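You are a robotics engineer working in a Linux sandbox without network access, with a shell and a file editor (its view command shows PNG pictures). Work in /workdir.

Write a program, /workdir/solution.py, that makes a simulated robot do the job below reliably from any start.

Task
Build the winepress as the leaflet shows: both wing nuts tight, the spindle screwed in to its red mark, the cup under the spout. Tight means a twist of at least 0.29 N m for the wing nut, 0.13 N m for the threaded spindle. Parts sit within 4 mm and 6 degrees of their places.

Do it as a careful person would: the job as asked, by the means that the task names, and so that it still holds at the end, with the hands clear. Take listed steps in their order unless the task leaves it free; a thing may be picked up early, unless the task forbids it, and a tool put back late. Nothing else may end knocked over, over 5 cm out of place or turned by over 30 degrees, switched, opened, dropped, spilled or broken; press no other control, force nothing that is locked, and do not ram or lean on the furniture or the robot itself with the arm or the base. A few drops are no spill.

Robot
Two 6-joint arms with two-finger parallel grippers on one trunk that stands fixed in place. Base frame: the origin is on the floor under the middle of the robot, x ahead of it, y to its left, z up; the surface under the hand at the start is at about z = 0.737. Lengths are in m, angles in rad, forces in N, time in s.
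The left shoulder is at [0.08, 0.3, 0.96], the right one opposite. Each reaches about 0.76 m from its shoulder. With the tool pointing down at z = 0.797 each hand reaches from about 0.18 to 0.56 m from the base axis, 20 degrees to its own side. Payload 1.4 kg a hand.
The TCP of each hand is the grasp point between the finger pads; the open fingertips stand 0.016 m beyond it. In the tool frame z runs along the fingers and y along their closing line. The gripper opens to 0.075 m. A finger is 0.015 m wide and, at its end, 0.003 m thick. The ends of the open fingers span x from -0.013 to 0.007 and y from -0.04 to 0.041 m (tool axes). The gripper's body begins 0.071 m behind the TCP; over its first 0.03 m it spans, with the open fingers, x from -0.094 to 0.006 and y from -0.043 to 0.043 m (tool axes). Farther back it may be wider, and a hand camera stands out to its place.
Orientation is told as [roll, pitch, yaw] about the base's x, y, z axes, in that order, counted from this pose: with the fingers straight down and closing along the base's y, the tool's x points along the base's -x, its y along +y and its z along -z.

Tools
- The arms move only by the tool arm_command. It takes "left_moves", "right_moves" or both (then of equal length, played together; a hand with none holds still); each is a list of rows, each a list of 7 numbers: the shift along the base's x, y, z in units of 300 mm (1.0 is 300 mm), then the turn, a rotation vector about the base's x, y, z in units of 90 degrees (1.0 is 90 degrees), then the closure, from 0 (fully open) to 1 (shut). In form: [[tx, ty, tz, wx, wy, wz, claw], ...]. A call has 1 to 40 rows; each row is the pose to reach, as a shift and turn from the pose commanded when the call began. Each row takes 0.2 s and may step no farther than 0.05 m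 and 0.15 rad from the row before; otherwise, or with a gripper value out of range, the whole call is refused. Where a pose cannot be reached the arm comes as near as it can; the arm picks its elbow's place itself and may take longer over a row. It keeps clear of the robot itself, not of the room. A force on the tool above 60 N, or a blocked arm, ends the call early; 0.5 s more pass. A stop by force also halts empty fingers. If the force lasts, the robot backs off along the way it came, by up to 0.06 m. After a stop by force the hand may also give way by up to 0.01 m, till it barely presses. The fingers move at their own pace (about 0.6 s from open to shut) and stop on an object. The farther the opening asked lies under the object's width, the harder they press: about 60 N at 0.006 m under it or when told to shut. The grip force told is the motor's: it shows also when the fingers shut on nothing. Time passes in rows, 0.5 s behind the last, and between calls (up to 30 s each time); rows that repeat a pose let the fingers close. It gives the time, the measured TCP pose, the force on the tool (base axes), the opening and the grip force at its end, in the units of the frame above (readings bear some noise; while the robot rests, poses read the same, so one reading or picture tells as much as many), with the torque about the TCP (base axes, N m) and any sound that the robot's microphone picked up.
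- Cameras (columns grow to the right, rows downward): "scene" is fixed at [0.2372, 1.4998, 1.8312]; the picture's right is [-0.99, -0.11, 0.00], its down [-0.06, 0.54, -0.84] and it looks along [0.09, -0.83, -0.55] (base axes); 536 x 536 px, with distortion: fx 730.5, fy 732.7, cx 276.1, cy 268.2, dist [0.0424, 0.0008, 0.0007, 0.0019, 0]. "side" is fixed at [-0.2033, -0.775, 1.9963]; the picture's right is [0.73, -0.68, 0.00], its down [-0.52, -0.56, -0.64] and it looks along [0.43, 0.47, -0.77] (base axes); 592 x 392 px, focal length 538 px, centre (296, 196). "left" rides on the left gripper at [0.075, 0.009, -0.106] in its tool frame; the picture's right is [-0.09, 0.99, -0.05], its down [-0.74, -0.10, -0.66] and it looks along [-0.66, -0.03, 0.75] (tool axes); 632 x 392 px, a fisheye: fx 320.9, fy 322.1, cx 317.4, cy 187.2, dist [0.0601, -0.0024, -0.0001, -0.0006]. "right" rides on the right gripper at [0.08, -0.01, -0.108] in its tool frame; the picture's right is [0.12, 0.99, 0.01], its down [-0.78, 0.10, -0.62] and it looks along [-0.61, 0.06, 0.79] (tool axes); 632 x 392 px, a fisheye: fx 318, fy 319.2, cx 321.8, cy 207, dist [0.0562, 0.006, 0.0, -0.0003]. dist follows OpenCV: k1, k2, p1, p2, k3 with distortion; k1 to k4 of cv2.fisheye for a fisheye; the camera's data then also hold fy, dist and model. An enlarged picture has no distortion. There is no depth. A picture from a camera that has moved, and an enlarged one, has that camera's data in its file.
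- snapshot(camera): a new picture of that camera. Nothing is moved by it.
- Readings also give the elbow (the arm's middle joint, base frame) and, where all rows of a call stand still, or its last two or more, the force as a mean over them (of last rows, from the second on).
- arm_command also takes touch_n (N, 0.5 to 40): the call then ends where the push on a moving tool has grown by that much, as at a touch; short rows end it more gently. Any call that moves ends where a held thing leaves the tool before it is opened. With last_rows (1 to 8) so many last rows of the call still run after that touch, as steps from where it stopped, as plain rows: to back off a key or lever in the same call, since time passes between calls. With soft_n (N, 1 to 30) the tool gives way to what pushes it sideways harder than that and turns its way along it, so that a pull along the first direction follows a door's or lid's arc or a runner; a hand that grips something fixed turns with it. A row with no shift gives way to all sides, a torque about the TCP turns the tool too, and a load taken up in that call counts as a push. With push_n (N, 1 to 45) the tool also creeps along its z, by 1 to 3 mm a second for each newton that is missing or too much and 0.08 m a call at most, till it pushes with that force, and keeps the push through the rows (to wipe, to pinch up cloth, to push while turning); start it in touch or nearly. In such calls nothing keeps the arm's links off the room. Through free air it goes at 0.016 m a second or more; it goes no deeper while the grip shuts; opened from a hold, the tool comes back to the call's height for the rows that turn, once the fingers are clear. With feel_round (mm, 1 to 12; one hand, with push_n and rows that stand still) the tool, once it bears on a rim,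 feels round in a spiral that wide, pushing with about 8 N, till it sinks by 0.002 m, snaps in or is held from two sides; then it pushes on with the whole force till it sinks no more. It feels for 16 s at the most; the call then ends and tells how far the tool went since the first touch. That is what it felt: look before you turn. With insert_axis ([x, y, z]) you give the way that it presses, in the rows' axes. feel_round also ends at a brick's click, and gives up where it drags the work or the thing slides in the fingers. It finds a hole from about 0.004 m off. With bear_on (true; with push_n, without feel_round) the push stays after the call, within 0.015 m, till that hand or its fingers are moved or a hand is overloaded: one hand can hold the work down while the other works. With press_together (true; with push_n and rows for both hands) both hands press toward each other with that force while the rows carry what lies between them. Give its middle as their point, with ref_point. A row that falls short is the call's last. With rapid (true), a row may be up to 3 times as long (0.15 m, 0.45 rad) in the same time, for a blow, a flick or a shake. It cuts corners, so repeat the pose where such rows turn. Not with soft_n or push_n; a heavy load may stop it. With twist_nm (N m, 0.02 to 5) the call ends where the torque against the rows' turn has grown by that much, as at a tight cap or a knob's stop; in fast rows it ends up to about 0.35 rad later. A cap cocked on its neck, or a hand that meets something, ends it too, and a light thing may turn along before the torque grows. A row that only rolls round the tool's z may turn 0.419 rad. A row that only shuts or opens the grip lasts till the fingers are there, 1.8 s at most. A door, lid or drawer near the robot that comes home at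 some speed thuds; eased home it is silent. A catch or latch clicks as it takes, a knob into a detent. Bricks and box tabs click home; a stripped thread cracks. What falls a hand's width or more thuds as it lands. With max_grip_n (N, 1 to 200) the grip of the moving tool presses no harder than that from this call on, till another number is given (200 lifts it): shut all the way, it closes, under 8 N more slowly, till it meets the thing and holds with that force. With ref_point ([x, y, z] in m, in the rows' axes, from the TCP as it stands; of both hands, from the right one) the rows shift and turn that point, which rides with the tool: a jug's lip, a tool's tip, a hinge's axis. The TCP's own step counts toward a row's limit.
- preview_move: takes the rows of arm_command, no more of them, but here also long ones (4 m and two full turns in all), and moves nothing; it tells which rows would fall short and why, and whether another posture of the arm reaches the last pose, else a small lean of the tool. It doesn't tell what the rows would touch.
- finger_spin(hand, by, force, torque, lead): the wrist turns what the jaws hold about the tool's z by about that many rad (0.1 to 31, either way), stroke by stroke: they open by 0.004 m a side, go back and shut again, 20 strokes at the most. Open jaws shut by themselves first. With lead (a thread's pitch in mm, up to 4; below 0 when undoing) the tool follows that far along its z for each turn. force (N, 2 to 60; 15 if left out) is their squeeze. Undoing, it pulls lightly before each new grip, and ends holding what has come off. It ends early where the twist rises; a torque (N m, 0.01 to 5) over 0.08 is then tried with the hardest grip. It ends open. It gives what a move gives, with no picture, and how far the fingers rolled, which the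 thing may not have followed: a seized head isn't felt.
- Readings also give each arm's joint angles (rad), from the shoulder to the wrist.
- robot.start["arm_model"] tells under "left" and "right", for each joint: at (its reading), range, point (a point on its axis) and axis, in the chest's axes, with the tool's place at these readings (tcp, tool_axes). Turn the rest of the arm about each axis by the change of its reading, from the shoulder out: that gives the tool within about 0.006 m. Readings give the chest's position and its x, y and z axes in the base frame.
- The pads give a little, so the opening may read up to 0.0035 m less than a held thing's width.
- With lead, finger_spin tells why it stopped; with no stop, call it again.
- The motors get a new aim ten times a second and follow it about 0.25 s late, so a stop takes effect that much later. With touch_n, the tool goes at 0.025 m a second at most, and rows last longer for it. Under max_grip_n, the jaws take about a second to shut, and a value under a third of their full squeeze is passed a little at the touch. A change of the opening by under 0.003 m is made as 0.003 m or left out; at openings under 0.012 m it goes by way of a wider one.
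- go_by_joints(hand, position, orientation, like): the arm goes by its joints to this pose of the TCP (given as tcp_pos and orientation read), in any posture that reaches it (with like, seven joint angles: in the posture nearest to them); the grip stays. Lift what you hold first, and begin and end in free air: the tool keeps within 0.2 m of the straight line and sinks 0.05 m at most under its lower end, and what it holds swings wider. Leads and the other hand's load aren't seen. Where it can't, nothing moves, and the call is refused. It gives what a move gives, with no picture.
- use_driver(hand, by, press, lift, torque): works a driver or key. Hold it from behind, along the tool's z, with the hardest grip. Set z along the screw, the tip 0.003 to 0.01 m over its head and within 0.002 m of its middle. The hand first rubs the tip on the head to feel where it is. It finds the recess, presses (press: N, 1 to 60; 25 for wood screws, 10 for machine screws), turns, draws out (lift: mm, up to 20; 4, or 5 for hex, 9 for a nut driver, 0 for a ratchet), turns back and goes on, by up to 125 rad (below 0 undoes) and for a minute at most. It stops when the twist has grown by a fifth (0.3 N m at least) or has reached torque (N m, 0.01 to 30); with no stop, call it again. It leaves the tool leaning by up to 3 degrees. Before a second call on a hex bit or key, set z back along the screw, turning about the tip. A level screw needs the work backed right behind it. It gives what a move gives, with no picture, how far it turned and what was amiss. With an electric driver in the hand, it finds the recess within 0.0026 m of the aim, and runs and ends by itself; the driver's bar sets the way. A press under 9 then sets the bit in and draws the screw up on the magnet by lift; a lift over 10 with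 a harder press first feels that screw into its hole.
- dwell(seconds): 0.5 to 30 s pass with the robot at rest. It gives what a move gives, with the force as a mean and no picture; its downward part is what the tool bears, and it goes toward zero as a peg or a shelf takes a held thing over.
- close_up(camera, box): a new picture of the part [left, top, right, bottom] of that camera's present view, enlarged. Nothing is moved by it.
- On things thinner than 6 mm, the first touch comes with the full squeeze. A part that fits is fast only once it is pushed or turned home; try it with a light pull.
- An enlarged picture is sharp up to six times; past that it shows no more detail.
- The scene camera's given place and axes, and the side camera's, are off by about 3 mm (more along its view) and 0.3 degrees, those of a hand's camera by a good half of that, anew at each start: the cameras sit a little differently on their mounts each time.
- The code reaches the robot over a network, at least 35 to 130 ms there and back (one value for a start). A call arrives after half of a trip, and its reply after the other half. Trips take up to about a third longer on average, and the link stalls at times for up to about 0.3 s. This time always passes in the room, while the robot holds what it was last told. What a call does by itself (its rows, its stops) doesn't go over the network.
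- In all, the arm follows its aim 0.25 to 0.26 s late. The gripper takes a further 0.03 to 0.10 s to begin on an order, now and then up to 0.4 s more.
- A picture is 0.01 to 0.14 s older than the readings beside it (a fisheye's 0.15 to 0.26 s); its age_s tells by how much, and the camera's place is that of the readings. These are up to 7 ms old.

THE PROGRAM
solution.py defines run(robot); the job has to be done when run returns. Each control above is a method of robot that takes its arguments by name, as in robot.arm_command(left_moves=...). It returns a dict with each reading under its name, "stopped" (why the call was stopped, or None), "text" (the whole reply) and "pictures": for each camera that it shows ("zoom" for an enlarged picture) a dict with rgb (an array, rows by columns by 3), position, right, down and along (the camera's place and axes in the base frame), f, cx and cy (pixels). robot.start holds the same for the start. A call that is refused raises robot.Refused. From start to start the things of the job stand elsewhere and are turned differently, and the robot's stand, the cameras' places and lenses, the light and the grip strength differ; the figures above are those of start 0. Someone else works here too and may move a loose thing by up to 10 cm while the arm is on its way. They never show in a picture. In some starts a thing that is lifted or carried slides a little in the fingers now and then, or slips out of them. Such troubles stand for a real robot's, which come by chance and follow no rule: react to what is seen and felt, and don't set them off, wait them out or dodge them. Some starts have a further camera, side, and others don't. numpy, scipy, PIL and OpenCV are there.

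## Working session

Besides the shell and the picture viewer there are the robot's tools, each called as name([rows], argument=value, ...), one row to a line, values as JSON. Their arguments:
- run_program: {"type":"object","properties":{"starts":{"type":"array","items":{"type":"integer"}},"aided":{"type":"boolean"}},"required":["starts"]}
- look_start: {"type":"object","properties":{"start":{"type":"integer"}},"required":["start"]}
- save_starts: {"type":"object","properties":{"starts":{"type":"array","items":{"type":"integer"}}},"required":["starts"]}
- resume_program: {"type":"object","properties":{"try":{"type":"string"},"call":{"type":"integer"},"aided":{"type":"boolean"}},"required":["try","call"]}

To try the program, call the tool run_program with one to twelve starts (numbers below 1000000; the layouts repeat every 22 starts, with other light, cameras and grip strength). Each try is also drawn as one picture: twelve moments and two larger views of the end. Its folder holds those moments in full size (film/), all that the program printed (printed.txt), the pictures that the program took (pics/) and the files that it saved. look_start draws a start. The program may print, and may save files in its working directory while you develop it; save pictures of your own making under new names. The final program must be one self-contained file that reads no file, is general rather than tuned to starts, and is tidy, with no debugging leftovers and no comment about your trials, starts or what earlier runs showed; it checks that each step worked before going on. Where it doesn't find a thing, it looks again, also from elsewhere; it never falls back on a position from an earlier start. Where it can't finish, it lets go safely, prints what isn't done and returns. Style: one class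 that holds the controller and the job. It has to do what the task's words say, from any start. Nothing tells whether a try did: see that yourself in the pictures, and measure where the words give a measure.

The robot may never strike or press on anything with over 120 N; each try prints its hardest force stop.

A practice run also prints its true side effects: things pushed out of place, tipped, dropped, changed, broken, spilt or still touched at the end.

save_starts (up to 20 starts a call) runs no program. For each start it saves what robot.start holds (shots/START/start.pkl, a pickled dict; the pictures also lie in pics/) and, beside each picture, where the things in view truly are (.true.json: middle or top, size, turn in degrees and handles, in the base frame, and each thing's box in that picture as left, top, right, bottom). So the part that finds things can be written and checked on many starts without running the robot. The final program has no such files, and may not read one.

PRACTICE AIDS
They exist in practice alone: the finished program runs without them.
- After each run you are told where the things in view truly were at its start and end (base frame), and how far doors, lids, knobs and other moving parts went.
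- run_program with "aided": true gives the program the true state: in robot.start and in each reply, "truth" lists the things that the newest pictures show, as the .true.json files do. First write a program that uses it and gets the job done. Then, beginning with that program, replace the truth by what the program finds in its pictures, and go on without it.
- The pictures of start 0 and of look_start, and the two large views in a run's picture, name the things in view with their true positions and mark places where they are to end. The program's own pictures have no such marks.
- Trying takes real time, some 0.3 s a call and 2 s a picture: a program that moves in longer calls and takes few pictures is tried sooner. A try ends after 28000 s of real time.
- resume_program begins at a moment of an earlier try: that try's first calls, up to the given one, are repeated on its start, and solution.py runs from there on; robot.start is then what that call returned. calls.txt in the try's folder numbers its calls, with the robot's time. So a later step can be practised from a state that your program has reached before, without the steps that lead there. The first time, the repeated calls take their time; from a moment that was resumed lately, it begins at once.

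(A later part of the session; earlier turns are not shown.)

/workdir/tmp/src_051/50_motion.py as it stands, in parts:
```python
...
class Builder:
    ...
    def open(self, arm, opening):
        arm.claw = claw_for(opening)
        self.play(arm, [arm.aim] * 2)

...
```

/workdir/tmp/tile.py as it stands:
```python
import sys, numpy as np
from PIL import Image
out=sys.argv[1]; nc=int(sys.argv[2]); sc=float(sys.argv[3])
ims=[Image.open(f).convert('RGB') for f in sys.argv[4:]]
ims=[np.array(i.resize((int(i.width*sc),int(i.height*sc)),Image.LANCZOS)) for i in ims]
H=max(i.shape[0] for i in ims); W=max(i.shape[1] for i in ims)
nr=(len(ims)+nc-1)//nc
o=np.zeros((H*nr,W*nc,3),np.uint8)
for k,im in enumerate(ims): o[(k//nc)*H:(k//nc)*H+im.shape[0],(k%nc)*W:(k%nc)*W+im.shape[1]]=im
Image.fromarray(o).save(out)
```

```bash
cd /workdir; python3 tmp/tile.py tmp/a.jpg 1 1 runs/051_start58/look1161.jpg runs/051_start58/look1194.jpg runs/051_start58/look739.jpg; python3 -c "
from PIL import Image
print(Image.open('tmp/a.jpg').size)"; grep -v "^   leg" runs/051_start58/log.txt | grep -n "wing nut" | cut -c1-330 | head -12
```

```text
(632, 1176)
2:full rack 1.48 0 [0.438, 0.229, 0.776]; 62 leaflet 1.49 0 [0.887, 0.192, 0.866]; foot ring 1.32 0.97 [0.741, -0.318, 0.745]; top ring 1.51 0 [0.657, 0.095, 0.743]; beam 1.41 0 [0.382, -0.403, 0.748]; plate 1.47 0 [0.631, 0.297, 0.765]; block 1.52 0 [0.317, -0.513, 0.754]; wing nut 1.33 1.22 [0.393, -0.252, 0.743]; wing nut 1.2
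261:69 59 63 55 59 59 53 57 51 56 56 61 top ring 1.52 0 [0.657, 0.095, 0.743]; beam 1.36 0 [0.382, -0.402, 0.748]; plate 1.48 0 [0.63, 0.298, 0.765]; block 1.55 0 [0.316, -0.512, 0.754]; wing nut 1.37 0 [0.393, -0.252, 0.743]; wing nut 1.36 0.7 [0.296, -0.252, 0.743]; spindle 1.24 0.0 [0.604, -0.35, 0.744]; cup 1.31 0 [0.429, -0
345:wing nut 1.35 0 [0.393, -0.252, 0.743]; plan wing nut -; 5.2 right 270 46 0;
348:Trying to tighten the left wing nut: the wing nut is not where it was.
350:67 66 62 63 69 66 64 59 65 68 65 61 66 64 66 block 1.54 0 [0.316, -0.512, 0.754]; wing nut 1.37 0 [0.296, -0.252, 0.743]; wing nut 1.15 0.65 [0.393, -0.252, 0.743]; spindle 1.27 0.0 [0.604, -0.35, 0.744]; cup 1.48 0 [0.43, -0.349, 0.757];    leg [-6.43 -1.57  0.71]
351:wing nut 1.4 0 [0.295, -0.252, 0.743]; plan wing nut -; 3.1 right 90 0 0;
357:wing nut 1.17 0.19 [0.341, -0.28, 0.743]; plan wing nut 1.4 right 90 64 0; -;
377:Trying to tighten the left wing nut: the wing nut slipped out of the fingers.
379:69 68 66 66 59 66 66 67 66 68 63 58 66 64 63 block 1.57 0 [0.316, -0.512, 0.754]; wing nut 1.32 1.16 [0.551, -0.032, 0.948]; wing nut 1.16 0.7 [0.392, -0.252, 0.743]; spindle 1.18 0.5 [0.603, -0.349, 0.744]; cup 1.48 0 [0.43, -0.349, 0.757]; sweep left 70 -87 19
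429:## tighten the left wing nut real 2966: call 1153 t=1675.5
430:wing nut 1.16 0.0 [0.393, -0.252, 0.743]; plan wing nut -; 4.8 right 270 46 0;
433:Trying to tighten the right wing nut: the wing nut is not where it was.
```

View /workdir/tmp/a.jpg

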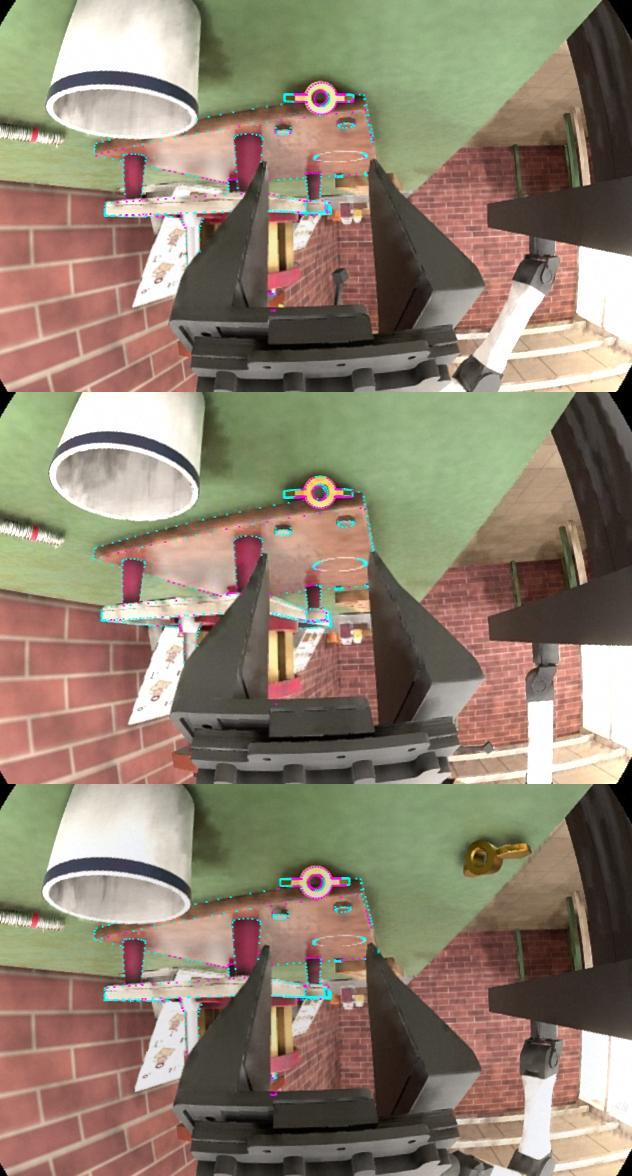

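```bash
cd /workdir; cat dev/lib.py | cut -c1-200 | head -120; ls runs/051_start58/rec | head -80 | tr '\n' ' '; cat src/20_parts.py
```

```text
import glob as _g, pickle, json, time, sys, os
def source():
    out=''
    for f in sorted(_g.glob('/workdir/src/[0-9]*.py')):
        t=open(f).read().rstrip('\n')+'\n'
        out+=('' if not out else '\n' if t.startswith('    ') else '\n\n')+t
    return out
_p=f'/workdir/tmp/all_{os.getpid()%8}.py'; open(_p,'w').write(source()); exec(compile(source(),_p,'exec'))
exec(compile(open('/workdir/dev/aids.py').read(),'/workdir/dev/aids.py','exec'))
get_bearings1155.pkl get_bearings1157.pkl get_bearings1167.pkl get_bearings1169.pkl get_bearings1171.pkl get_bearings1173.pkl get_bearings1175.pkl get_bearings1178.pkl get_bearings1180.pkl get_bearings1182.pkl get_bearings1184.pkl get_bearings1186.pkl get_bearings1189.pkl get_bearings1191.pkl get_bearings1200.pkl get_bearings1202.pkl get_bearings1204.pkl get_bearings1206.pkl get_bearings1208.pkl get_bearings1211.pkl get_bearings1213.pkl get_bearings1215.pkl get_bearings1217.pkl get_bearings1219.pkl get_bearings1222.pkl get_bearings1224.pkl get_bearings1229.pkl get_bearings1231.pkl get_bearings1233.pkl get_bearings1235.pkl get_bearings1237.pkl get_bearings1240.pkl get_bearings1242.pkl get_bearings1244.pkl get_bearings1246.pkl get_bearings1248.pkl get_bearings1251.pkl get_bearings1253.pkl get_bearings1259.pkl get_bearings1261.pkl get_bearings1263.pkl get_bearings1265.pkl get_bearings1267.pkl get_bearings127.pkl get_bearings1270.pkl get_bearings1272.pkl get_bearings1274.pkl get_bearings1276.pkl get_bearings1278.pkl get_bearings1285.pkl get_bearings1287.pkl get_bearings1289.pkl get_bearings1291.pkl get_bearings1293.pkl get_bearings1296.pkl get_bearings1298.pkl get_bearings1300.pkl get_bearings1302.pkl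 get_bearings1304.pkl get_bearings221.pkl get_bearings260.pkl get_bearings301.pkl get_bearings337.pkl get_bearings40.pkl get_bearings464.pkl get_bearings548.pkl get_bearings550.pkl get_bearings552.pkl get_bearings554.pkl get_bearings556.pkl get_bearings559.pkl get_bearings561.pkl get_bearings563.pkl get_bearings565.pkl get_bearings567.pkl get_bearings581.pkl get_bearings714.pkl get_bearings733.pkl get_bearings735.pkl get_bearings745.pkl # ---------------------------------------------------------------- the kit (in millimetres, at its nominal size)

BOARD_TOP, TRAY_TOP, SHOULDER, STUD_TOP, POST_Y, CUP_X = 11.5, 61.8, 185.0, 211.5, 92.0, -122.0
SLOT_RADIUS, SLOT_FLOOR, FOOT_HEIGHT, STAVE_LENGTH = 56.0, 4.0, 18.0, 75.0
CONE_TOP, TOP_HEIGHT, GROOVE = 84.0, 15.2, 9.0
STAVE_TOP = TRAY_TOP + SLOT_FLOOR + STAVE_LENGTH
BEAM_HEIGHT, BUSH_TOP, RED_MARK, HANDLE_Z = 13.7, 23.8, 25.0, 94.0
BENCH = np.array([[-270, -645], [455, 645]])  # the most that the table top reaches out from the press that is screwed to it
RACK_PLACES = [(x, y, 6.0) for x in (-30, 30) for y in (-90, -45, 0, 45, 90)]
TOP_RIM, NO_RIMS = {"rims": (False, True)}, {"rims": (False, False)}


def press_shape():
    """Board, tray and posts. The origin is on the table, under the middle of the tray; the spout points to -x."""
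    solids = [box("board", (-159.5, 93.8), 134.3, (0, BOARD_TOP)),
              rod("board", 26.3, (0, BOARD_TOP + 0.2), pose((CUP_X, 0, 0)), **TOP_RIM),
              rod("cream", 29.2, (0, BOARD_TOP + 0.1), pose((CUP_X, 0, 0)), **TOP_RIM),
              box("cream", 85, 125, (58, TRAY_TOP), rims=(True, False)),
              box("cream", (81.5, 85), 125, (TRAY_TOP, 70), **TOP_RIM),
              box("cream", (-105.8, -85), 11.2, (58, TRAY_TOP))]
    for side in (1, -1):
        post = pose((0, side * POST_Y, 0))
        solids += [box("cream", 85, (side * 121.5, side * 125), (TRAY_TOP, 70), **TOP_RIM),
                   box("cream", (-85, -81.5), (side * 11.2, side * 125), (TRAY_TOP, 70), **TOP_RIM),
                   box("cream", (-105.8, -81.5), (side * 7.8, side * 11.2), (TRAY_TOP, 70), **TOP_RIM),
                   rod("steel", 10, (TRAY_TOP, 74), post, rims=(True, False)),
                   rod("steel", (10, 6), (74, 84), post, **NO_RIMS),
                   rod("steel", 6, (84, SHOULDER), post, **TOP_RIM),
                   rod("steel", 3.9, (SHOULDER, STUD_TOP), post, **TOP_RIM)]
        solids += [rod("red", (11.5, 8), (BOARD_TOP, 58), pose((x, side * 105, 0))) for x in (65, -65)]
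        solids += [rod("steel", 5.3, (BOARD_TOP, 15.3), pose((x, side * 120, 0)), **TOP_RIM) for x in (-145.2, -100.2)]
    return Shape(solids)


def slot_frame(index):
    """A slot's floor in the foot ring: x runs along the slot, y outward."""
    return turn(z=index * 36 * DEG) @ pose((0, SLOT_RADIUS, SLOT_FLOOR))


def foot_shape():
    solids = [rod("red", 68.6, (0, FOOT_HEIGHT))]
    for end in (1, -1):
        solids += [box("red", (end * 64, end * 100.7), (side * 11.1, side * 16.8), (0, 11.7)) for side in (1, -1)]
        solids.append(box("red", (end * 64, end * 81), 11.1, (0, 11.7)))
    slots = [box("red", 13.3, 5.3, (0, FOOT_HEIGHT - SLOT_FLOOR), slot_frame(k), **TOP_RIM) for k in range(10)]
    return Shape(solids, [rod("red", 46.3, (0, FOOT_HEIGHT))] + slots)


def nut_shape():
    wing = [(6.5, 4), (14.2, 6), (20.8, 14), (20.8, 18.8), (18, 22), (13, 21.5), (6.5, 12)]
    wings = [Solid("brass", wing, wing, -2, 2, turn(z=angle) @ turn(x=PI / 2)) for angle in (0, PI)]
    return Shape([rod("brass", (8.8, 7), (0, 12.5))] + wings, [rod("brass", 4.1, (0, 12.5))])


def spindle_shape():
    return Shape([rod("steel", 5.85, (0, RED_MARK), rims=(True, False)), rod("mark", 6, (RED_MARK, 29.8)),
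                  rod("steel", 5.85, (29.8, 85), **NO_RIMS), rod("steel", 10, (85, 101.3)),
                  rod("black", 5.8, (-28.2, 28.2), pose((0, 0, HANDLE_Z)) @ turn(y=PI / 2))])


SHAPES = {
    "press": press_shape(), "foot ring": foot_shape(), "wing nut": nut_shape(), "spindle": spindle_shape(),
    "stave": Shape([box("beech", 13, 5, (0.4, STAVE_LENGTH - 0.4))]),
    "rack": Shape([box("rack", 55, 112, (0, 20))],
                  [box("rack", 14, 6, (0, 14), pose(place), **TOP_RIM) for place in RACK_PLACES]),
    "full rack": Shape([box("rack", 55, 112, (0, 20))]
                       + [box("beech", 13, 5, (0, STAVE_LENGTH), pose(place), **TOP_RIM) for place in RACK_PLACES]),
    "top ring": Shape([rod("red", 68.5, (0, 15.2))], [rod("red", 46.4, (0, 15.2))]),
    "plate": Shape([rod("beech", 43.9, (0, 15.5)), rod("steel", 12.9, (15.5, 58))]),
    "beam": Shape([box("red", 107.9, 13.9, (0, 13.6)), rod("brass", 13.3, (13.6, 23.8))],
                  [rod("red", 7.6, (0, 23.8))] + [rod("red", 4.4, (0, 13.6), pose((x, 0, 0))) for x in (POST_Y, -POST_Y)]),
    "cup": Shape([rod("enamel", (23.9, 26), (0, 41.6))], [rod("enamel", 23.8, (3, 41.6), **TOP_RIM)]),
    "block": Shape([box("rack", 28, 28, (0, 36))]),
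    "leaflet": Shape([Solid("paper", *[[(0, 0), (215, 0), (160, 278)]] * 2, -223, 223, turn(x=PI / 2))]),
    "table": Shape([box("green", (-260, 400), 640, (-30, 0))]),
    "trunk": Shape([box("dark", (-200, 178), 450, (-900, -97)), rod("dark", 50, (-110, 900), pose((-50, 0, 0)))]
                   + [rod("dark", 68, (-110, 50), pose((60, y, 0))) for y in (300, -300)]),
}

COUNTS = {"stave": 10, "wing nut": 2}

# How a part may be tipped (degrees about x and y) as it lies on the table, and over how much of a turn to look for it.
TIPPED = {"wing nut": [(98, 0), (116, 0), (0, 0)], "spindle": [(87.3, 0)], "stave": [(90, 0), (0, 90), (0, 0)],
          "block": [(0, 0), (90, 0)]}
FALLEN = {"beam": [(90, 0)], "cup": [(87, 0)], "plate": [(126, 0)]}
PERIOD = {"press": PI / 2, "leaflet": PI / 2, "top ring": 0, "plate": 0, "cup": 0, "wing nut": 2 * PI, "spindle": 2 * PI}


def rests(name, scale, fallen=False):
    """The poses in which a part may lie on the table with its middle over the origin."""
    for x, y in TIPPED.get(name, [(0, 0)]) + FALLEN.get(name, []) * fallen:
        frame = turn(x * DEG, y * DEG)
        middle = carry(frame, SHAPES[name].middle) * (name != "leaflet")
        yield shifted(frame, -scale * np.r_[middle[:2], carry(frame, SHAPES[name].corners)[:, 2].min()])


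# ---------------------------------------------------------------- the gripper (in millimetres, tool axes)

# Sections of a finger: z, its span along x, and how far its inner and outer faces lie beyond the opening.
FINGER = [(16, -5, 4.9, 0, 2.9), (-9, -28, 5.2, 0.6, 7.1), (-42, -57.5, 5.6, 2.7, 20.2), (-54, -80, 5.8, 3.4, 24.8),
          (-66, -94, 6, 4, 26)]


def finger_solids(opening, sections=FINGER):
    solids = []
    for side in (1, -1):
        cuts = [rectangle((x0, x1), (side * (opening / 2 + inner), side * (opening / 2 + outer)))
                for _, x0, x1, inner, outer in sections]
        solids += [Solid("dark", cuts[k + 1], cuts[k], sections[k + 1][0], sections[k][0], rims=(False, k == 0))
                   for k in range(len(sections) - 1)]
    return solids


@functools.lru_cache(None)
def gripper_shape(opening):
    return Shape(finger_solids(opening) + [box("dark", (-94, 6), 43, (-87, -66)),
                                           rod("dark", 29, (-200, -87), pose((-44, 0, 0)))])


@functools.lru_cache(None)
def gripper_balls(opening):
    """Balls (x, y, z, radius; in metres) that fill the gripper."""
    balls, sections = [], np.array(FINGER[::-1])
    for z in (14.6, 10.5, 6, 0, -8, -18, -32, -52):
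        x0, x1, inner, outer = [np.interp(z, sections[:, 0], column) for column in sections[:, 1:].T]
        radius = (outer - inner) / 2
        balls += [(x, side * (opening / 2 + inner + radius), z, radius)
                  for x in np.linspace(x0 + radius, x1 - radius, 4) for side in (1, -1)]
    for z in range(-60, -20, 6):  # the outer edges on the camera's side
        _, x1, _, outer = [np.interp(z, sections[:, 0], column) for column in sections[:, 1:].T]
        balls += [(x1 - 2, side * (opening / 2 + outer - 2), z, 2) for side in (1, -1)]
    balls += [(-85, side * (opening / 2 + 13), -64, 11) for side in (1, -1)]
    balls += [(x, y, -76, 14) for x in (-82, -56, -30, -6) for y in (-31, 0, 31)]
    balls += [(-44, 0, z, 32) for z in (-105, -140, -175)] + [(-78, 0, -100, 17)]
    return np.array(balls) * MM
```

```bash
cd /workdir; cat dev/aids.py | cut -c1-220; ls runs/051_start58/rec | grep sight | tr '\n' ' '; ls runs/051_start58/pics | grep -i "116[0-2]" 
```

```text
import pickle, json, time, sys, os, glob as _g
from PIL import Image
np.set_printoptions(precision=2,suppress=True,linewidth=170)
def draw(view,outlines,sc=1):
    im=cv2.resize(view.picture['rgb'],None,fx=sc,fy=sc,interpolation=cv2.INTER_CUBIC)
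    for o in outlines:
        if o.view is not view or not len(o): continue
        uv=(view.project(o.body.point(o.local))+0.5)*sc-0.5
        for k,u in enumerate(uv):
            c=(255,255,0) if o.match is None else ((0,255,255) if o.match[k]>0.4 else (255,0,255))
            if np.abs(u).max()<9000: cv2.circle(im,(int(u[0]*16),int(u[1]*16)),6,c,-1,cv2.LINE_AA,4)
    return im
def tile(ims,nc,f='/workdir/tmp/m1.png'):
    H=max(i.shape[0] for i in ims); W=max(i.shape[1] for i in ims); nr=(len(ims)+nc-1)//nc
    o=np.zeros((H*nr,W*nc,3),np.uint8)
    for k,im in enumerate(ims): o[(k//nc)*H:(k//nc)*H+im.shape[0],(k%nc)*W:(k%nc)*W+im.shape[1]]=im
    Image.fromarray(o).save(f)
def truth(i):
    seen={}
    for f in _g.glob(f'/workdir/shots/{i}/pics/*.true.json'):
        for t in json.load(open(f))['things']: seen[(t['name'],tuple(t['centre']))]=t
    return list(seen.values())
def tw(t): return np.r_[t[:3]/MM,t[3:]/DEG].round(1)
Builder.note=lambda s,*a,**k: print(*a,flush=True,**k)
class Fake:
    def __init__(s,start): s.start=start
def survey_of(i):
    log=pickle.load(open(sorted(_g.glob(f'/workdir/runs/00[89]_start{i}/survey.pkl'))[-1],'rb'))
    b=Builder(Fake(log['start'])); A={a.name:a for a in b.arms}
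    return b,[(A[n],View(p,Body('h',gripper_shape(4),read),A[n].mount)) for n,read,p in log['shots']],log
def true_scale(i):
    t={x['name']:x for x in truth(i)}
    return t['cross beam']['size'][0]/0.216, t['slotted foot ring']['foot_top_z'][0]
NAMES={'slotted foot ring':'foot ring','beech stave':'stave','grooved top ring':'top ring','pressing plate':'plate','cross beam':'beam','juice cup':'cup','wing nut':'wing nut'}
def true_world(i):
    sc,z=true_scale(i); out=[]
    for t in truth(i):
        n=NAMES[t['name']]
        if n!='wing nut': out.append(Body(n,SHAPES[n],pose((*t['centre'][:2],z+(n=='stave')*0.006*sc))@turn(z=t['yaw']*DEG),scale=sc*MM))
    return out
import io
class _P(pickle.Pickler):
    def persistent_id(s,o):
        if isinstance(o,Shape):
            return next((('S',n) for n,x in SHAPES.items() if x is o),None)
        if isinstance(o,type) and o.__name__ in('Body','Arm','Shape','Solid','View','Grasp','Outline','Plan'): return ('C',o.__name__)
class _U(pickle.Unpickler):
    def persistent_load(s,k): return SHAPES[k[1]] if k[0]=='S' else globals()[k[1]]
def dumps(o): f=io.BytesIO(); _P(f).dump(o); return f.getvalue()
def loads(d): return _U(io.BytesIO(d)).load()
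def dump(b): return dumps({k:v for k,v in b.__dict__.items() if k!='robot'})
def restore(f,robot=None,cls=None):
    cls=cls or Builder; b=cls.__new__(cls); b.__dict__.update(loads(pickle.load(open(f,'rb')))); b.robot=robot
    for k,v in dict(misses=[],surveys=1,mishaps=collections.Counter(),tight=[],daring=0.0).items(): b.__dict__.setdefault(k,v)
    for a in b.arms:
        a.__dict__.pop("socket",None); a.__dict__.setdefault("squeeze",0); a.limits[4]=(-1.35,1.35)
        if a.aim.ndim==2:
            a.aim=a.inverse(a.aim); a.lead=np.zeros(6); a.droop=np.array([0,-6,22,-21,0,0])*1e-3; a.command=a.forward(a.aim-a.droop)
    return b
def why(b,arm,T,opening,ignore=()):
    q=arm.solve(T); B=arm.balls(q,opening); w=np.clip(0.15*norm(B[:,:3]-T[:3,3],axis=1),0.004,0.02); g=b.gaps(B,ignore); k=np.argmin(g/w)
    body=min([x for x in b.scene+[b.trunk] if x not in ignore],key=lambda x:x.distance(B[k:k+1,:3])[0])
    return f"slack {arm.slack(q):.2f} gap {g[k]*1e3:.1f}/{w[k]*1e3:.0f} ball {(carry(inv(T),B[k,:3])*1e3).round()} {body.name}"
class _P(pickle.Pickler):
    def persistent_id(s,o):
        if isinstance(o,Shape): return next((('S',n) for n,x in SHAPES.items() if x is o),None)
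        if isinstance(o,type) and o.__name__ in('Body','Arm','Shape','Solid','View','Grip','Outline'): return ('C',o.__name__)
class Counting:
    """dev proxy: counts calls"""
    def __init__(s,robot,n=0): s.r=robot; s.n=n; s.start=robot.start; s.Refused=robot.Refused; s.last=robot.start
    def __getattr__(s,k):
        f=getattr(s.r,k)
        def g(**a):
            s.n+=1; r=f(**a)
            if 'clock' in r: s.last=r
            odd=[l.replace('; the commanded pose is now the measured one','; =m') for l in r['text'].split('\n') if l and not l.startswith(('stops so far','clock','left_','right_','chest','left joints','right joints'))]
            if odd and k not in('snapshot','close_up'): print(f'  [{s.n}',*odd,end=']\n')
            return r
        return g
def mark(b,label):
    pickle.dump(dump(b),open(f'cp_{b.robot.n}.pkl','wb')); print(f'## {label}: call {b.robot.n} t={b.robot.last.get("clock")}',flush=True)
def begin(robot,cp=None):
    if not cp: return Builder(Counting(robot))
    run,n=cp; return restore(_g.glob(f'/workdir/runs/{run}*/cp_{n}.pkl')[0],Counting(robot,n))
_look=Builder.look
QUIET=False
def _look2(s,views,doubts,marks=(),reach=0.005,sure=0.45):
    h0=[a.hand.pose for a in s.arms]; p0=[p.local for p in doubts]
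    r=_look(s,views,doubts,marks,reach,sure); n=getattr(s.robot,'n',0); o=s.__dict__.pop('outlines')
    if not QUIET: print(f'  look{n}',*[f'{a.name[0]}{tw(offset(h,a.hand.pose))}' for a,h in zip(s.arms,h0) if views[0].carrier is a.hand],*[f'{p.name[:4]}{tw(offset(q,p.local))}' for p,q in zip(doubts,p0)],*['%d/%d'%t fo
    tile([draw(v,o) for v in views],len(views),f'look{n}.jpg')
    return r
Builder.look=_look2
def tw(t): return '['+' '.join(f'{x:.1f}' for x in t[:3]/MM)+'|'+' '.join(f'{x:.1f}' for x in t[3:]/DEG)+']'
def pic(run,n):
    f=_g.glob(f'/workdir/runs/{run}*/pics/{n:03d}_*.png')[0]; p=json.load(open(f[:-3]+'json')); p['rgb']=np.array(Image.open(f).convert('RGB')); return p
def cp(run,n): return restore(_g.glob(f'/workdir/runs/{run}*/cp_{n}.pkl')[0])
def plot(series,W=1250,H=130,lim=None,label=''):
    im=np.full((H,W,3),255,np.uint8); lo,hi=lim or (min(np.min(s) for s in series),max(np.max(s) for s in series))
    Y=lambda y:(H-4-(np.asarray(y)-lo)/(hi-lo+1e-9)*(H-8)); cv2.line(im,(0,int(Y(0))),(W,int(Y(0))),(200,200,200)); im[-1]=0
    for s,c in zip(series,((0,0,0),(255,0,0),(0,150,0),(0,0,255),(200,150,0))):
        P=np.c_[np.linspace(3,W-3,len(s)),Y(s)]; cv2.polylines(im,[(P*16).astype(np.int32)],False,c,1,cv2.LINE_AA,4)
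    cv2.putText(im,f'{label} {lo:.1f}..{hi:.1f}',(2,10),0,0.35,(0,0,0)); return im
def resync(b,n):
    b.robot.n=n
    for a in b.arms:
        a.update(b.robot.start); a.aim=a.joints; a.command=a.forward(a.aim+a.lead-a.droop)
def topview(b,extra=(),px=420):
    X,Y=np.meshgrid(np.linspace(.95,.15,int(.8*px)),np.linspace(.65,-.7,int(1.35*px)),indexing='ij'); P=np.c_[X.ravel(),Y.ravel(),0*X.ravel()+.75]; e=np.array([.5,0,20.])
    d,c,n=cast(b.scene+[b.trunk]+list(extra),e,unit(P-e)); C=np.array([x or (255,255,255) for x in COLOURS.values()],np.uint8)
    return C[c].reshape(*X.shape,3)
def who(b,arm,q,only=None):
    load = None if arm.held is None else arm.held.skin(arm.held.local)
    B=arm.balls(q,arm.opening,load); bodies=only or [x for x in b.scene+[b.trunk] if x is not arm.held]
    G=np.array([x.distance(B[:,:3],0.2)-B[:,3] for x in bodies]); i,k=np.unravel_index(G.argmin(),G.shape)
    return f'{G.min()*1e3:.0f} ball{k}{(B[k]*1e3).round().astype(int).tolist()} {bodies[i].name} other {b.other(arm).apart(B)*1e3-40:.0f}'
class _P(pickle.Pickler):
    def persistent_id(s,o):
        if isinstance(o,Shape): return next((('S',n) for n,x in SHAPES.items() if x is o),None)
        if isinstance(o,View): return ('V',{k:v for k,v in o.picture.items() if k!='rgb'},o.picture['rgb'].shape,o.carrier,o.mount)
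        if isinstance(o,type) and o.__name__ in('Body','Arm','Shape','Solid','View','Grip','Outline','Move'): return ('C',o.__name__)
class _U(pickle.Unpickler):
    def persistent_load(s,k):
        if k[0]=='V':
            p=dict(k[1]); p['rgb']=np.array(Image.open(p['file']).convert('RGB')) if 'file' in p else np.zeros(k[2],np.uint8); return View(p,k[3],k[4])
        return SHAPES.get(k[1]) if k[0]=='S' else globals()[k[1]]
_ga=Counting.__getattr__
def _ga2(s,k):
    g=_ga(s,k)
    def h(**a):
        r=g(**a)
        for p in (r.get('pictures') or {}).values():
            os.makedirs('rec',exist_ok=True); p['file']=os.path.abspath(f'rec/p{s.n}.png'); cv2.imwrite(p['file'],p['rgb'][...,::-1],[cv2.IMWRITE_PNG_COMPRESSION,1])
        if r.get('pictures') and r.get('truth'): s.__dict__['true']=r['truth']
        return r
    return h
Counting.__getattr__=_ga2
def recorded(name):
    f=getattr(Builder,name)
    def g(s,*a,**k):
        if not isinstance(s.robot,Counting): return f(s,*a,**k)
        n0=s.robot.n; d=dumps(({k:v for k,v in s.__dict__.items() if k!='robot'},a,k)); shots=[]; sh=Builder.shoot
        def shoot(*x,**y): v=sh(s,*x,**y); shots.append({k:v for k,v in v.picture.items() if k!='rgb'}); return v
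        s.shoot=shoot
        try: return f(s,*a,**k)
        finally:
            del s.shoot; os.makedirs('rec',exist_ok=True); pickle.dump((d,shots,s.robot.__dict__.get('true')),open(f'rec/{name}{s.robot.n}.pkl','wb'))
    setattr(Builder,name,g)
for _n in ('inspect','sight','get_bearings'): recorded(_n)
def replay(f):
    """-> builder (whose shoot gives the recorded pictures), args, kwargs, truth"""
    d,shots,true=pickle.load(open(f,'rb')); st,a,k=loads(d); b=Builder.__new__(Builder); b.daring=0.0; b.__dict__.update(st); b.robot=None; it=iter(shots*9)
    def shoot(arm,*x,**y): p=dict(next(it)); p['rgb']=np.array(Image.open(p['file']).convert('RGB')); return View(p,arm.hand,arm.mount)
    if 'inspect' in f and isinstance(a[1],Body): a=a[:1]+a[2:]
    b.shoot=shoot; return b,a,k,true

def rezero(b):
    for a in b.arms: a.droop=np.array([0,-5,18,-18,0,0])*1e-3; a.aim=a.joints; a.command=a.forward(a.aim+a.lead-a.droop)
def views_of(i):
    d,V=pickle.load(open(f'/workdir/state/views{i}.pkl','rb')); b=Builder.__new__(Builder); b.__dict__.update(loads(d)); b.robot=None
    return b,[View(p,Body('hand',gripper_shape(4),l),m) for p,l,m in V]
def chartpic(c,layer=1):
    M=np.linalg.inv(np.array([[1,0.4,0.12],[-1,0.4,0.12],[0,-0.8,0.12]])); im=np.clip(np.exp((c.tones[layer]+TONES[PAINT['green']])@M)-10,0,255)
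    return (im*(0.45+0.55*(c.open&(c.known[0,...,0]>.3)))[...,None]).astype(np.uint8)[::-1,::-1].copy()
sight1161.pkl sight117.pkl sight119.pkl sight1194.pkl sight157.pkl sight159.pkl sight209.pkl sight211.pkl sight249.pkl sight251.pkl sight288.pkl sight290.pkl sight30.pkl sight32.pkl sight324.pkl sight326.pkl sight357.pkl sight359.pkl sight410.pkl sight412.pkl sight454.pkl sight456.pkl sight488.pkl sight490.pkl sight571.pkl sight573.pkl sight621.pkl sight623.pkl sight702.pkl sight704.pkl sight739.pkl sight772.pkl sight774.pkl sight794.pkl sight796.pkl sight80.pkl sight82.pkl 
```

```bash
cd /workdir; cat src/30_vision.py
```

```text
# ---------------------------------------------------------------- pictures

def tone(rgb):
    """Log colour as (red against green, yellow against blue, brightness): light only shifts it."""
    logs = np.log(np.asarray(rgb, np.float32) + 10)
    return logs @ np.array([[1, 0.4, 0.12], [-1, 0.4, 0.12], [0, -0.8, 0.12]], np.float32)


TONES = np.array([tone(rgb) if rgb else np.full(3, np.nan) for rgb in COLOURS.values()])


class View:
    """One picture, with its lens and the body that carries the camera."""

    def __init__(self, picture, carrier, mount):
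        self.picture, self.carrier, self.mount = picture, carrier, mount
        self.rgb = cv2.GaussianBlur(picture["rgb"].astype(np.float32), (0, 0), 0.7)
        self.tones = tone(cv2.GaussianBlur(self.rgb, (0, 0), 1.0))
        self.size = np.array(self.rgb.shape[1::-1])
        self.focal = np.array([picture["f"], picture.get("fy", picture["f"])])
        self.centre = np.array([picture["cx"], picture["cy"]]) - 0.5

    @property
    def pose(self):
        return self.carrier.pose @ self.mount

    @property
    def eye(self):
        return self.pose[:3, 3]

    def kept(self, frame):
        """The same view, with its hand fixed at the pose."""
        return View(self.picture, Body("hand", self.carrier.shape, frame), self.mount)

    def sees(self, scene):
        return scene + [self.carrier] * (self.carrier.shape is not None and self.carrier not in scene)

    def lens(self, local):
        """Pixels of points given in the camera's axes."""
        model, k = self.picture.get("model"), self.picture.get("dist")
        if model == "fisheye":
            side = np.hypot(local[..., :1], local[..., 1:2]) + 1e-12
            angle = np.minimum(np.arctan2(side, local[..., 2:]), 1.6)
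            square = angle * angle
            flat = local[..., :2] * (angle / side * (1 + square * (k[0] + square * (k[1] + square * (k[2] + square * k[3])))))
        else:
            flat = local[..., :2] / np.maximum(local[..., 2:], 1e-4)
            if model == "radial":
                square = np.sum(flat ** 2, -1, keepdims=True)
                skew = np.array([k[3], k[2]])
                flat = flat * (np.polyval([k[4], k[1], k[0], 1], square) + 2 * (flat @ skew)[..., None]) + skew * square
        return flat * self.focal + self.centre

    def project(self, points):
        return self.lens(carry(inv(self.pose), points))

    def rays(self, pixels):
        """Unit directions in the room of the given pixels."""
        flat = (pixels - self.centre) / self.focal
        for _ in range(8):
            side = norm(flat, axis=-1, keepdims=True) + 1e-12
            fisheye = self.picture.get("model") == "fisheye"
            local = np.concatenate([flat, side / np.tan(side) if fisheye else np.ones_like(side)], -1)
            flat = flat + 0.9 * (pixels - self.lens(local)) / self.focal
        return unit(local) @ self.pose[:3, :3].T

    def inside(self, pixels, margin=2):
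        return np.all((pixels > margin) & (pixels < self.size - 1 - margin), -1)

    def sample(self, pixels, image=None):
        grid = np.clip(pixels, -5, 5000).astype(np.float32)
        return cv2.remap(self.rgb if image is None else image, grid, None, cv2.INTER_LINEAR,
                         borderMode=cv2.BORDER_REPLICATE)


class Outline:
    """The edges of a body that a view should show, and the change of colour due across each."""

    def __init__(self, view, body, scene, most=500):
        self.view, self.body = view, body
        eye, shape = view.eye, body.shape
        local_eye = carry(inv(body.pose), eye) / body.scale
        edges = np.vstack([shape.edges] + [s.contour(local_eye) for s in shape.solids if s.radii])
        points, along = body.point(edges[:, :3]), edges[:, 3:] @ body.pose[:3, :3].T
        rays, far = unit(points - eye), norm(points - eye, axis=1)
        across = np.cross(rays, along)
        keep = np.flatnonzero(view.inside(view.project(points)) & (norm(across, axis=1) > 0.25) & (far > 0.05))
        keep = keep[cast(scene, eye, rays[keep], 0.25)[0] > far[keep] - 0.1 * MM]
        if len(keep) > most:
            keep = keep[np.linspace(0, len(keep) - 1, most).astype(int)]
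        points, across, far = points[keep], unit(across[keep]), far[keep]
        aside = across * np.maximum(0.7 * MM, 1.2 * far / view.focal[0])[:, None]
        (far0, paint0, face0), (far1, paint1, face1) = [cast(scene, eye, unit(points + way * aside - eye))
                                                        for way in (-1, 1)]
        jump = np.abs(np.minimum(far0, 9) - np.minimum(far1, 9)) > 12 * norm(aside, axis=1)
        real = (paint0 != paint1) | (np.sum(face0 * face1, 1) < 0.7) | jump
        self.local, self.across = edges[keep[real], :3], across[real]
        self.change = (TONES[paint1] - TONES[paint0])[real]
        self.plain = (paint0 == paint1)[real]
        mirror = ((paint0 == PAINT["steel"]) | (paint1 == PAINT["steel"]))[real]
        self.known = norm(np.nan_to_num(self.change), axis=1) > np.where(mirror, 0.55, 0.2)
        self.change[~self.known] = 0
        self.pixels = view.project(points[real])
        direction = unit(view.project(points[real] + 1e-4 * along[keep[real]]) - self.pixels)
        self.normal = direction[:, ::-1] * [1, -1]
        gain = np.sum(self.normal * (view.project(points[real] + 1e-4 * self.across) - self.pixels), 1) / 1e-4
        self.normal *= np.sign(gain)[:, None]
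        self.gain = np.abs(gain)  # pixels to the metre
        self.found = self.worth = self.match = None

    def __len__(self):
        return len(self.local)

    def likeness(self, change):
        """How well measured changes of tone (points by samples by 3) agree with the expected ones: 0 to 1."""
        due = self.change[:, None, :]
        part = np.sum(change * due, -1) / (np.sum(due * due, -1) + 1e-6)
        size = np.sum(change * change, -1)
        aligned = part ** 2 * np.sum(due * due, -1) / (size + 1e-6)
        coloured = np.clip(1.4 * part, 0, 1) * aligned
        some = size / (size + 0.07 ** 2)
        grey = np.where(self.plain[:, None], np.exp(-(change[..., 0] / 0.4) ** 2), 1)
        return np.where(self.known[:, None], np.maximum(coloured, 0.04 * some), 0.45 * some * grey)

    def search(self, reach):
        """Finds the likeliest edges within the reach (m) on both sides of each point."""
        half = int(np.clip(reach * np.median(self.gain), 3, 70)) + 3
        steps = np.arange(-half, half + 1)
        line = self.pixels[:, None] + steps[:, None] * self.normal[:, None]
        along = self.normal[:, None, ::-1] * [1, -1]
        rgb = sum(self.view.sample(line + way * along) for way in (-2, 0, 2)) / 3
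        slope = norm(rgb[:, 2:] - rgb[:, :-2], axis=-1)
        before, here, after = slope[:, :-2], slope[:, 1:-1], slope[:, 2:]
        tones = tone(rgb)
        worth = self.likeness(tones[:, 4:] - tones[:, :-4])
        worth *= (here > before) & (here >= after) & (here > 4) & self.view.inside(line[:, 2:-2])
        place = steps[2:-2] + 0.5 * (after - before) / np.maximum(2 * here - before - after, 1e-3)
        best = np.argsort(-worth, 1)[:, :6]
        self.found, self.worth = np.take_along_axis(place, best, 1), np.take_along_axis(worth, best, 1)

    def misfit(self, blur):
        """For each point: where it is, how its misfit changes as it moves, the misfit (px) and its weight."""
        points = self.body.point(self.local)
        probes = self.view.project(points[:, None] + 1e-5 * np.r_[np.zeros((1, 3)), np.eye(3)])
        sideways = np.sum((probes - self.pixels[:, None]) * self.normal[:, None], -1)
        slope = (sideways[:, 1:] - sideways[:, :1]) / 1e-5
        gaps = self.found - sideways[:, :1]
        spread = np.hypot(0.8, blur * self.gain)
        votes = self.worth * np.exp(-0.5 * np.minimum((gaps / spread[:, None]) ** 2, 60))
        total = votes.sum(1)
        self.match = total / (total + 0.15)
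        miss = np.sum(votes * gaps, 1) / (total + 1e-9)
        return points, slope, miss, self.match / spread ** 2 / (1 + len(self) / 100)


def spread(shift, tilt, frame=np.eye(4)):
    """Covariance of a body's pose from its uncertainties along (mm) and about (degrees) the axes of a frame in it."""
    axes = block_diag(*[frame[:3, :3]] * 2)
    axes[:3, 3:] = np.cross(frame[:3, 3], frame[:3, :3].T).T
    return axes @ np.diag(np.r_[np.ones(3) * shift * MM, np.ones(3) * tilt * DEG] ** 2) @ axes.T


def level_spread(body, shift, yaw, loose=0.2):
    """Covariance, in its own axes, of a body that can slide and turn on a level surface."""
    return spread([shift, shift, loose], [loose, loose, yaw], inv(body.pose) @ pose(body.middle))


def equations(outlines, free, blur):
    """Normal equations of the edge misfits in the poses of the free bodies; the last unknown is the size."""
    matrix, vector = np.zeros((6 * len(free) + 1,) * 2), np.zeros(6 * len(free) + 1)
    for outline in outlines:
        points, slope, miss, weight = outline.misfit(blur)
        rows = np.zeros((len(points), len(vector)))
        for link, sign in ((outline.body, 1), (outline.view.carrier, -1)):
            while link is not None:
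                if link in free:
                    frame, first = link.pose, 6 * free.index(link)
                    rows[:, first:first + 3] += sign * slope @ frame[:3, :3]
                    rows[:, first + 3:first + 6] += sign * np.cross(points - frame[:3, 3], slope) @ frame[:3, :3]
                link = link.parent
        rows[:, -1] = np.sum(slope * (points - outline.body.at), 1)
        matrix += rows.T @ (rows * weight[:, None])
        vector += rows.T @ (miss * weight)
    return matrix, vector


def fit(pairs, free, doubts, scene, reach, first=None, lean=0.0, resize=0.0, sized=()):
    """Moves the free bodies until the edges of each (view, body) pair meet the picture.

    They are held to their first poses, plus the lean, by the covariances in doubts. The sized ones may grow or shrink together.
    Returns the final outlines and the covariance of all unknowns."""
    first = first or [body.local for body in free]
    stiffness = np.linalg.inv(block_diag(*doubts, resize ** 2) + 1e-14 * np.eye(6 * len(free) + 1))
    grown, matrix, outlines = 0.0, 0 * stiffness, []
    rounds = max(2, math.ceil(math.log(reach / MM) / math.log(2.5)) + 1)
    for wide in np.geomspace(reach, MM, rounds):
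        outlines = [Outline(view, body, view.sees(scene + [body] * (body not in scene))) for view, body in pairs]
        outlines = [outline for outline in outlines if len(outline) > 5]
        for outline in outlines:
            outline.search(1.3 * wide)
        for blur in wide * np.array([0.6, 0.5, 0.4, 0.3, 0.3, 0.3]):
            matrix, vector = equations(outlines, free, blur)
            strayed = np.concatenate([offset(start, body.local) for start, body in zip(first, free)] + [[grown]])
            step = np.linalg.solve(matrix + stiffness, vector - stiffness @ (strayed - lean))
            for k, body in enumerate(free):
                body.local = nudged(body.local, step[6 * k:6 * k + 6])
            for body in sized:
                body.scale *= 1 + step[-1]
            grown += step[-1]
    return outlines, np.linalg.inv(matrix + stiffness)


def matched(outlines, body=None):
    """The share of the edges, of one body or of all, that the pictures bear out."""
    matches = [outline.match for outline in outlines if body in (None, outline.body)]
    return float(np.concatenate(matches).mean()) if matches else 0.0


def moments(tones, weight=1.0):
    """Tones with their squares and a one, all weighted."""
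    square = np.einsum("...k,...k", tones, tones)[..., None]
    return (np.concatenate([tones, square, np.ones_like(square)], -1) * weight).astype(np.float32)


def agreement(seen, due):
    """How alike each seen pattern of tones (as moments) is to the one due, apart from the light: up to 1."""
    sums = moments(due).T @ seen
    means = sums / (sums[:, 4:, 4:] + 1e-6)
    seen_mean, due_mean = means[:, 4, :3], means[:, :3, 4]
    both = np.trace(means[:, :3, :3], axis1=1, axis2=2) - np.sum(seen_mean * due_mean, 1)
    seen_size, due_size = means[:, 4, 3] - np.sum(seen_mean ** 2, 1), means[:, 3, 4] - np.sum(due_mean ** 2, 1)
    return both / np.sqrt(np.abs(due_size * (seen_size + 0.06 * due_size)) + 1e-7)


def patches(view, bodies, scene, count=400):
    """Points on and about the bodies with the tone that each should show."""
    rng = np.random.default_rng(0)
    points = np.vstack([body.point(body.shape.edges[rng.integers(len(body.shape.edges), size=count), :3])
                        + rng.normal(0, 0.002 + 0.08 * body.radius, (count, 3)) for body in bodies])
    rays = unit(rng.permutation(points[view.inside(view.project(points))])[:count] - view.eye)
    depth, paint, _ = cast(view.sees(scene), view.eye, rays)
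    plain = (paint != PAINT["unknown"]) & (paint != PAINT["dark"])
    return view.eye + rays[plain] * depth[plain, None], TONES[paint[plain]]


def align(views, bodies, mover, doubt, scene, rounds=7):
    """Moves one body, within its covariance, to where the pictures' colours fit the bodies best; tells how well."""
    samples = [(view, *patches(view, bodies, scene)) for view in views if bodies]
    samples = [(view, carry(inv(mover.pose), points), due) for view, points, due in samples if len(points) > 40]
    if not samples:
        return 0.0
    rng, mean, stiffness = np.random.default_rng(0), np.zeros(6), np.linalg.inv(doubt)
    for _ in range(rounds):
        twists = rng.multivariate_normal(mean, doubt, 200)
        turns, scores = Rotation.from_rotvec(twists[:, 3:]).as_matrix(), []
        for view, local, due in samples:
            if mover is view.carrier:
                moved = (local - twists[:, None, :3]) @ turns
            else:
                moved = local @ turns.transpose(0, 2, 1) + twists[:, None, :3]
            pixels = view.lens(carry(inv(view.pose) @ mover.pose, moved).astype(np.float32))
            scores.append(agreement(moments(view.sample(pixels, view.tones)), due))
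        score = np.average(scores, 0, [len(due) for _, _, due in samples])
        best = twists[np.argsort(0.001 * np.sum(twists @ stiffness * twists, 1) - score)[:16]]
        mean, doubt = best.mean(0), np.cov(best.T) + 0.15 * doubt
    mover.local = nudged(mover.local, mean)
    return float(score.max())


def contrast(change):
    """Changes of tone as two of hue and one of any kind, in which slight ones count nearly as much as stark ones."""
    hue, light = change[..., :2], change[..., 2:]
    size = norm(np.concatenate([hue, np.maximum(light, -0.5 * light)], -1), axis=-1, keepdims=True)
    return np.concatenate([hue, size], -1) * size / (size ** 2 + 0.15 ** 2)


def presence(view, part, scene):
    """How well a picture bears out the change that a part makes to a scene: up to 1."""
    points, due = patches(view, [part], scene + [part])
    behind = cast(view.sees(scene), view.eye, unit(points - view.eye))[1]
    bare = TONES[np.where(behind > 0, behind, PAINT["green"])]
    beside = np.all(due == bare, 1)
    if beside.sum() < 20:
        return 0.0
    change = view.sample(view.project(points)[None], view.tones) - bare
    alike = agreement(moments(contrast(change - np.median(change[0, beside], 0))), contrast(due - bare))[0]
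    return float(alike) * min(1.0, 2 * np.sum(behind[~beside] > 0) / (np.sum(~beside) + 1))


class Chart:
    """The tones that several views show in the cells of a grid, at the table's height and in layers above it."""

    CELL, LAYER, CORNER, COUNTS = 0.004, 0.01, np.array([0.0, -1.0]), (280, 500)

    def __init__(self, views, level, hidden):
        cells = np.stack(np.mgrid[:9, :self.COUNTS[0], :self.COUNTS[1]], -1).reshape(-1, self.COUNTS[1], 3)
        points = np.dstack([cells[..., 1:] * self.CELL + self.CORNER, cells[..., 0] * self.LAYER + level])
        tones, total = np.zeros(points.shape), np.zeros(points.shape[:2])
        for view in views:
            coarse = np.stack(np.mgrid[2:view.size[1]:4, 2:view.size[0]:4][::-1], -1)
            clear = np.isinf(cast(view.sees(hidden), view.eye, view.rays(coarse.reshape(-1, 2)))[0])
            clear = cv2.erode(clear.reshape(coarse.shape[:2]).astype(np.float32), np.ones((3, 3)))
            clear = cv2.resize(clear, tuple(view.size)) * (view.rgb.max(-1) > 6)
            clear *= np.clip(-cv2.blur(np.minimum(view.tones[..., 0], 0), (45, 45)) / 0.2, 0.3, 1) ** 2  # less in glare
            pixels = view.project(points)
            weight = view.sample(pixels, clear) * view.inside(pixels) * (0.5 / norm(points - view.eye, axis=-1)) ** 4
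            seen = view.sample(pixels, view.tones)
            ground = seen[80:190, 120:360][weight[80:190, 120:360] > 0]
            if len(ground) > 300:
                green = np.median(ground[ground[:, 0] <= np.percentile(ground[:, 0], 60)], 0)
                tones, total = tones + (seen - green) * weight[..., None], total + weight
        shape = (9, *self.COUNTS, -1)
        self.tones, self.known = (tones / (total[..., None] + 1e-6)).reshape(shape), np.minimum(total / 0.03, 1).reshape(shape)
        self.places = points[:self.COUNTS[0]]
        for within in (0.15, 0.1, 0.1):  # tones count from the green round about, whatever the light there
            self.green = (norm(self.tones[0], axis=-1) < within) & (self.known[0, ..., 0] > 0.1)
            sums = cv2.GaussianBlur(moments(self.tones[0], self.green[..., None]), (0, 0), 9)
            self.tones -= sums[..., :3] / (sums[..., 4:] + 0.1)
        self.range = np.ones(self.COUNTS, bool)  # the cells that are to be searched
        self.open = np.ones(self.COUNTS, bool)  # the cells that nothing known takes up

    def top(self):
        """Places on the green table top."""
        mask = cv2.morphologyEx(self.green.astype(np.uint8), cv2.MORPH_OPEN, np.ones((9, 9), np.uint8))
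        _, labels, stats, middles = cv2.connectedComponentsWithStats(mask)
        large = (stats[:, cv2.CC_STAT_AREA] > 600) & (np.abs(middles[:, 0] * self.CELL + self.CORNER[1]) < 0.7)
        return self.places[large[labels] & (mask > 0)]

    def erase(self, cells):
        self.open &= ~cells
        self.known[:, cells] = 0

    def under(self, body, margin):
        """The cells that a body covers."""
        cells = norm(self.places - body.middle, axis=-1) < body.radius + margin
        cells[cells] = body.distance(self.places[cells] + 0.006 * UP, margin) < margin
        return cells

    def guesses(self, name, rest, scale, count):
        """The likeliest (score, pose) pairs of a part that lies in the open cells."""
        part = Body(name, SHAPES[name], rest, scale=scale)
        rng, skin = np.random.default_rng(0), part.skin(part.pose)
        points = rng.choice(skin[skin[:, 2] < 0.085], 150) + rng.normal(0, 0.005 + 0.08 * part.radius, (150, 3))
        depth, paint, _ = cast([part], 5 * UP, unit(points - 5 * UP))
        low = depth > 4.905
        points, paint = points[low], paint[low]
        layers = np.round(np.clip((5 - depth[low]) / self.LAYER, 0, 8)).astype(int)
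        due = contrast(TONES[np.where(paint > 0, paint, PAINT["green"])] - TONES[PAINT["green"]])
        # Beside the part, the table shows in at least one of the layers up to the part's height.
        greenest = norm(self.tones[:layers.max() + 1], axis=-1).argmin(0)[None, ..., None]
        seen = moments(contrast(self.tones), self.known)
        seen = np.r_[seen, np.take_along_axis(seen, greenest, 0)].reshape(-1, 5)
        layers[paint == 0] = 9
        stride = 1 + int(part.radius / 0.065)
        busy = cv2.blur(self.known[0, ..., 0] * ~self.green, (int(1.5 * part.radius / self.CELL),) * 2) > 0.03
        cells = np.argwhere((self.range & self.open & busy)[::stride, ::stride]) * stride
        period = PERIOD.get(name, PI)
        yaws = np.arange(0, period + 1e-6, np.clip(0.012 / part.radius, 0.12, 0.5)) - period / 2
        scores, strides = np.zeros((len(yaws), len(cells))), np.array([self.COUNTS[1], 1])
        for row, yaw in enumerate(yaws):
            steps = np.round(carry(turn(z=yaw), points)[:, :2] / self.CELL).astype(int) @ strides
            pattern = seen.take((cells @ strides)[:, None] + steps + layers * self.green.size, 0, mode="clip")
            on, beside = [(points_of / points_of.sum()).astype(np.float32) @ pattern for points_of in (paint > 0, paint == 0)]
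            bare = self.green.take((cells @ strides)[:, None] + steps[paint > 0], mode="clip").mean(1)
            scores[row] = (agreement(pattern, due) * (on[:, 4] * beside[:, 4]) ** 0.3 * (1 - bare ** 2)
                           - 0.3 * norm(beside[:, :2], axis=1) / (beside[:, 4] + 1e-3))
        found = []
        while len(found) < count and scores.size and scores.max() > 0.1:
            row, best = np.unravel_index(scores.argmax(), scores.shape)
            found.append((scores.max(), pose(self.places[tuple(cells[best])]) @ turn(z=yaws[row]) @ part.local))
            near = norm(cells - cells[best], axis=1) * self.CELL < 0.01 + 0.4 * part.radius
            scores[np.ix_(np.abs(wrap(yaws - yaws[row], period + 1e-6)) <= period / 8, near)] = 0
        return found
```

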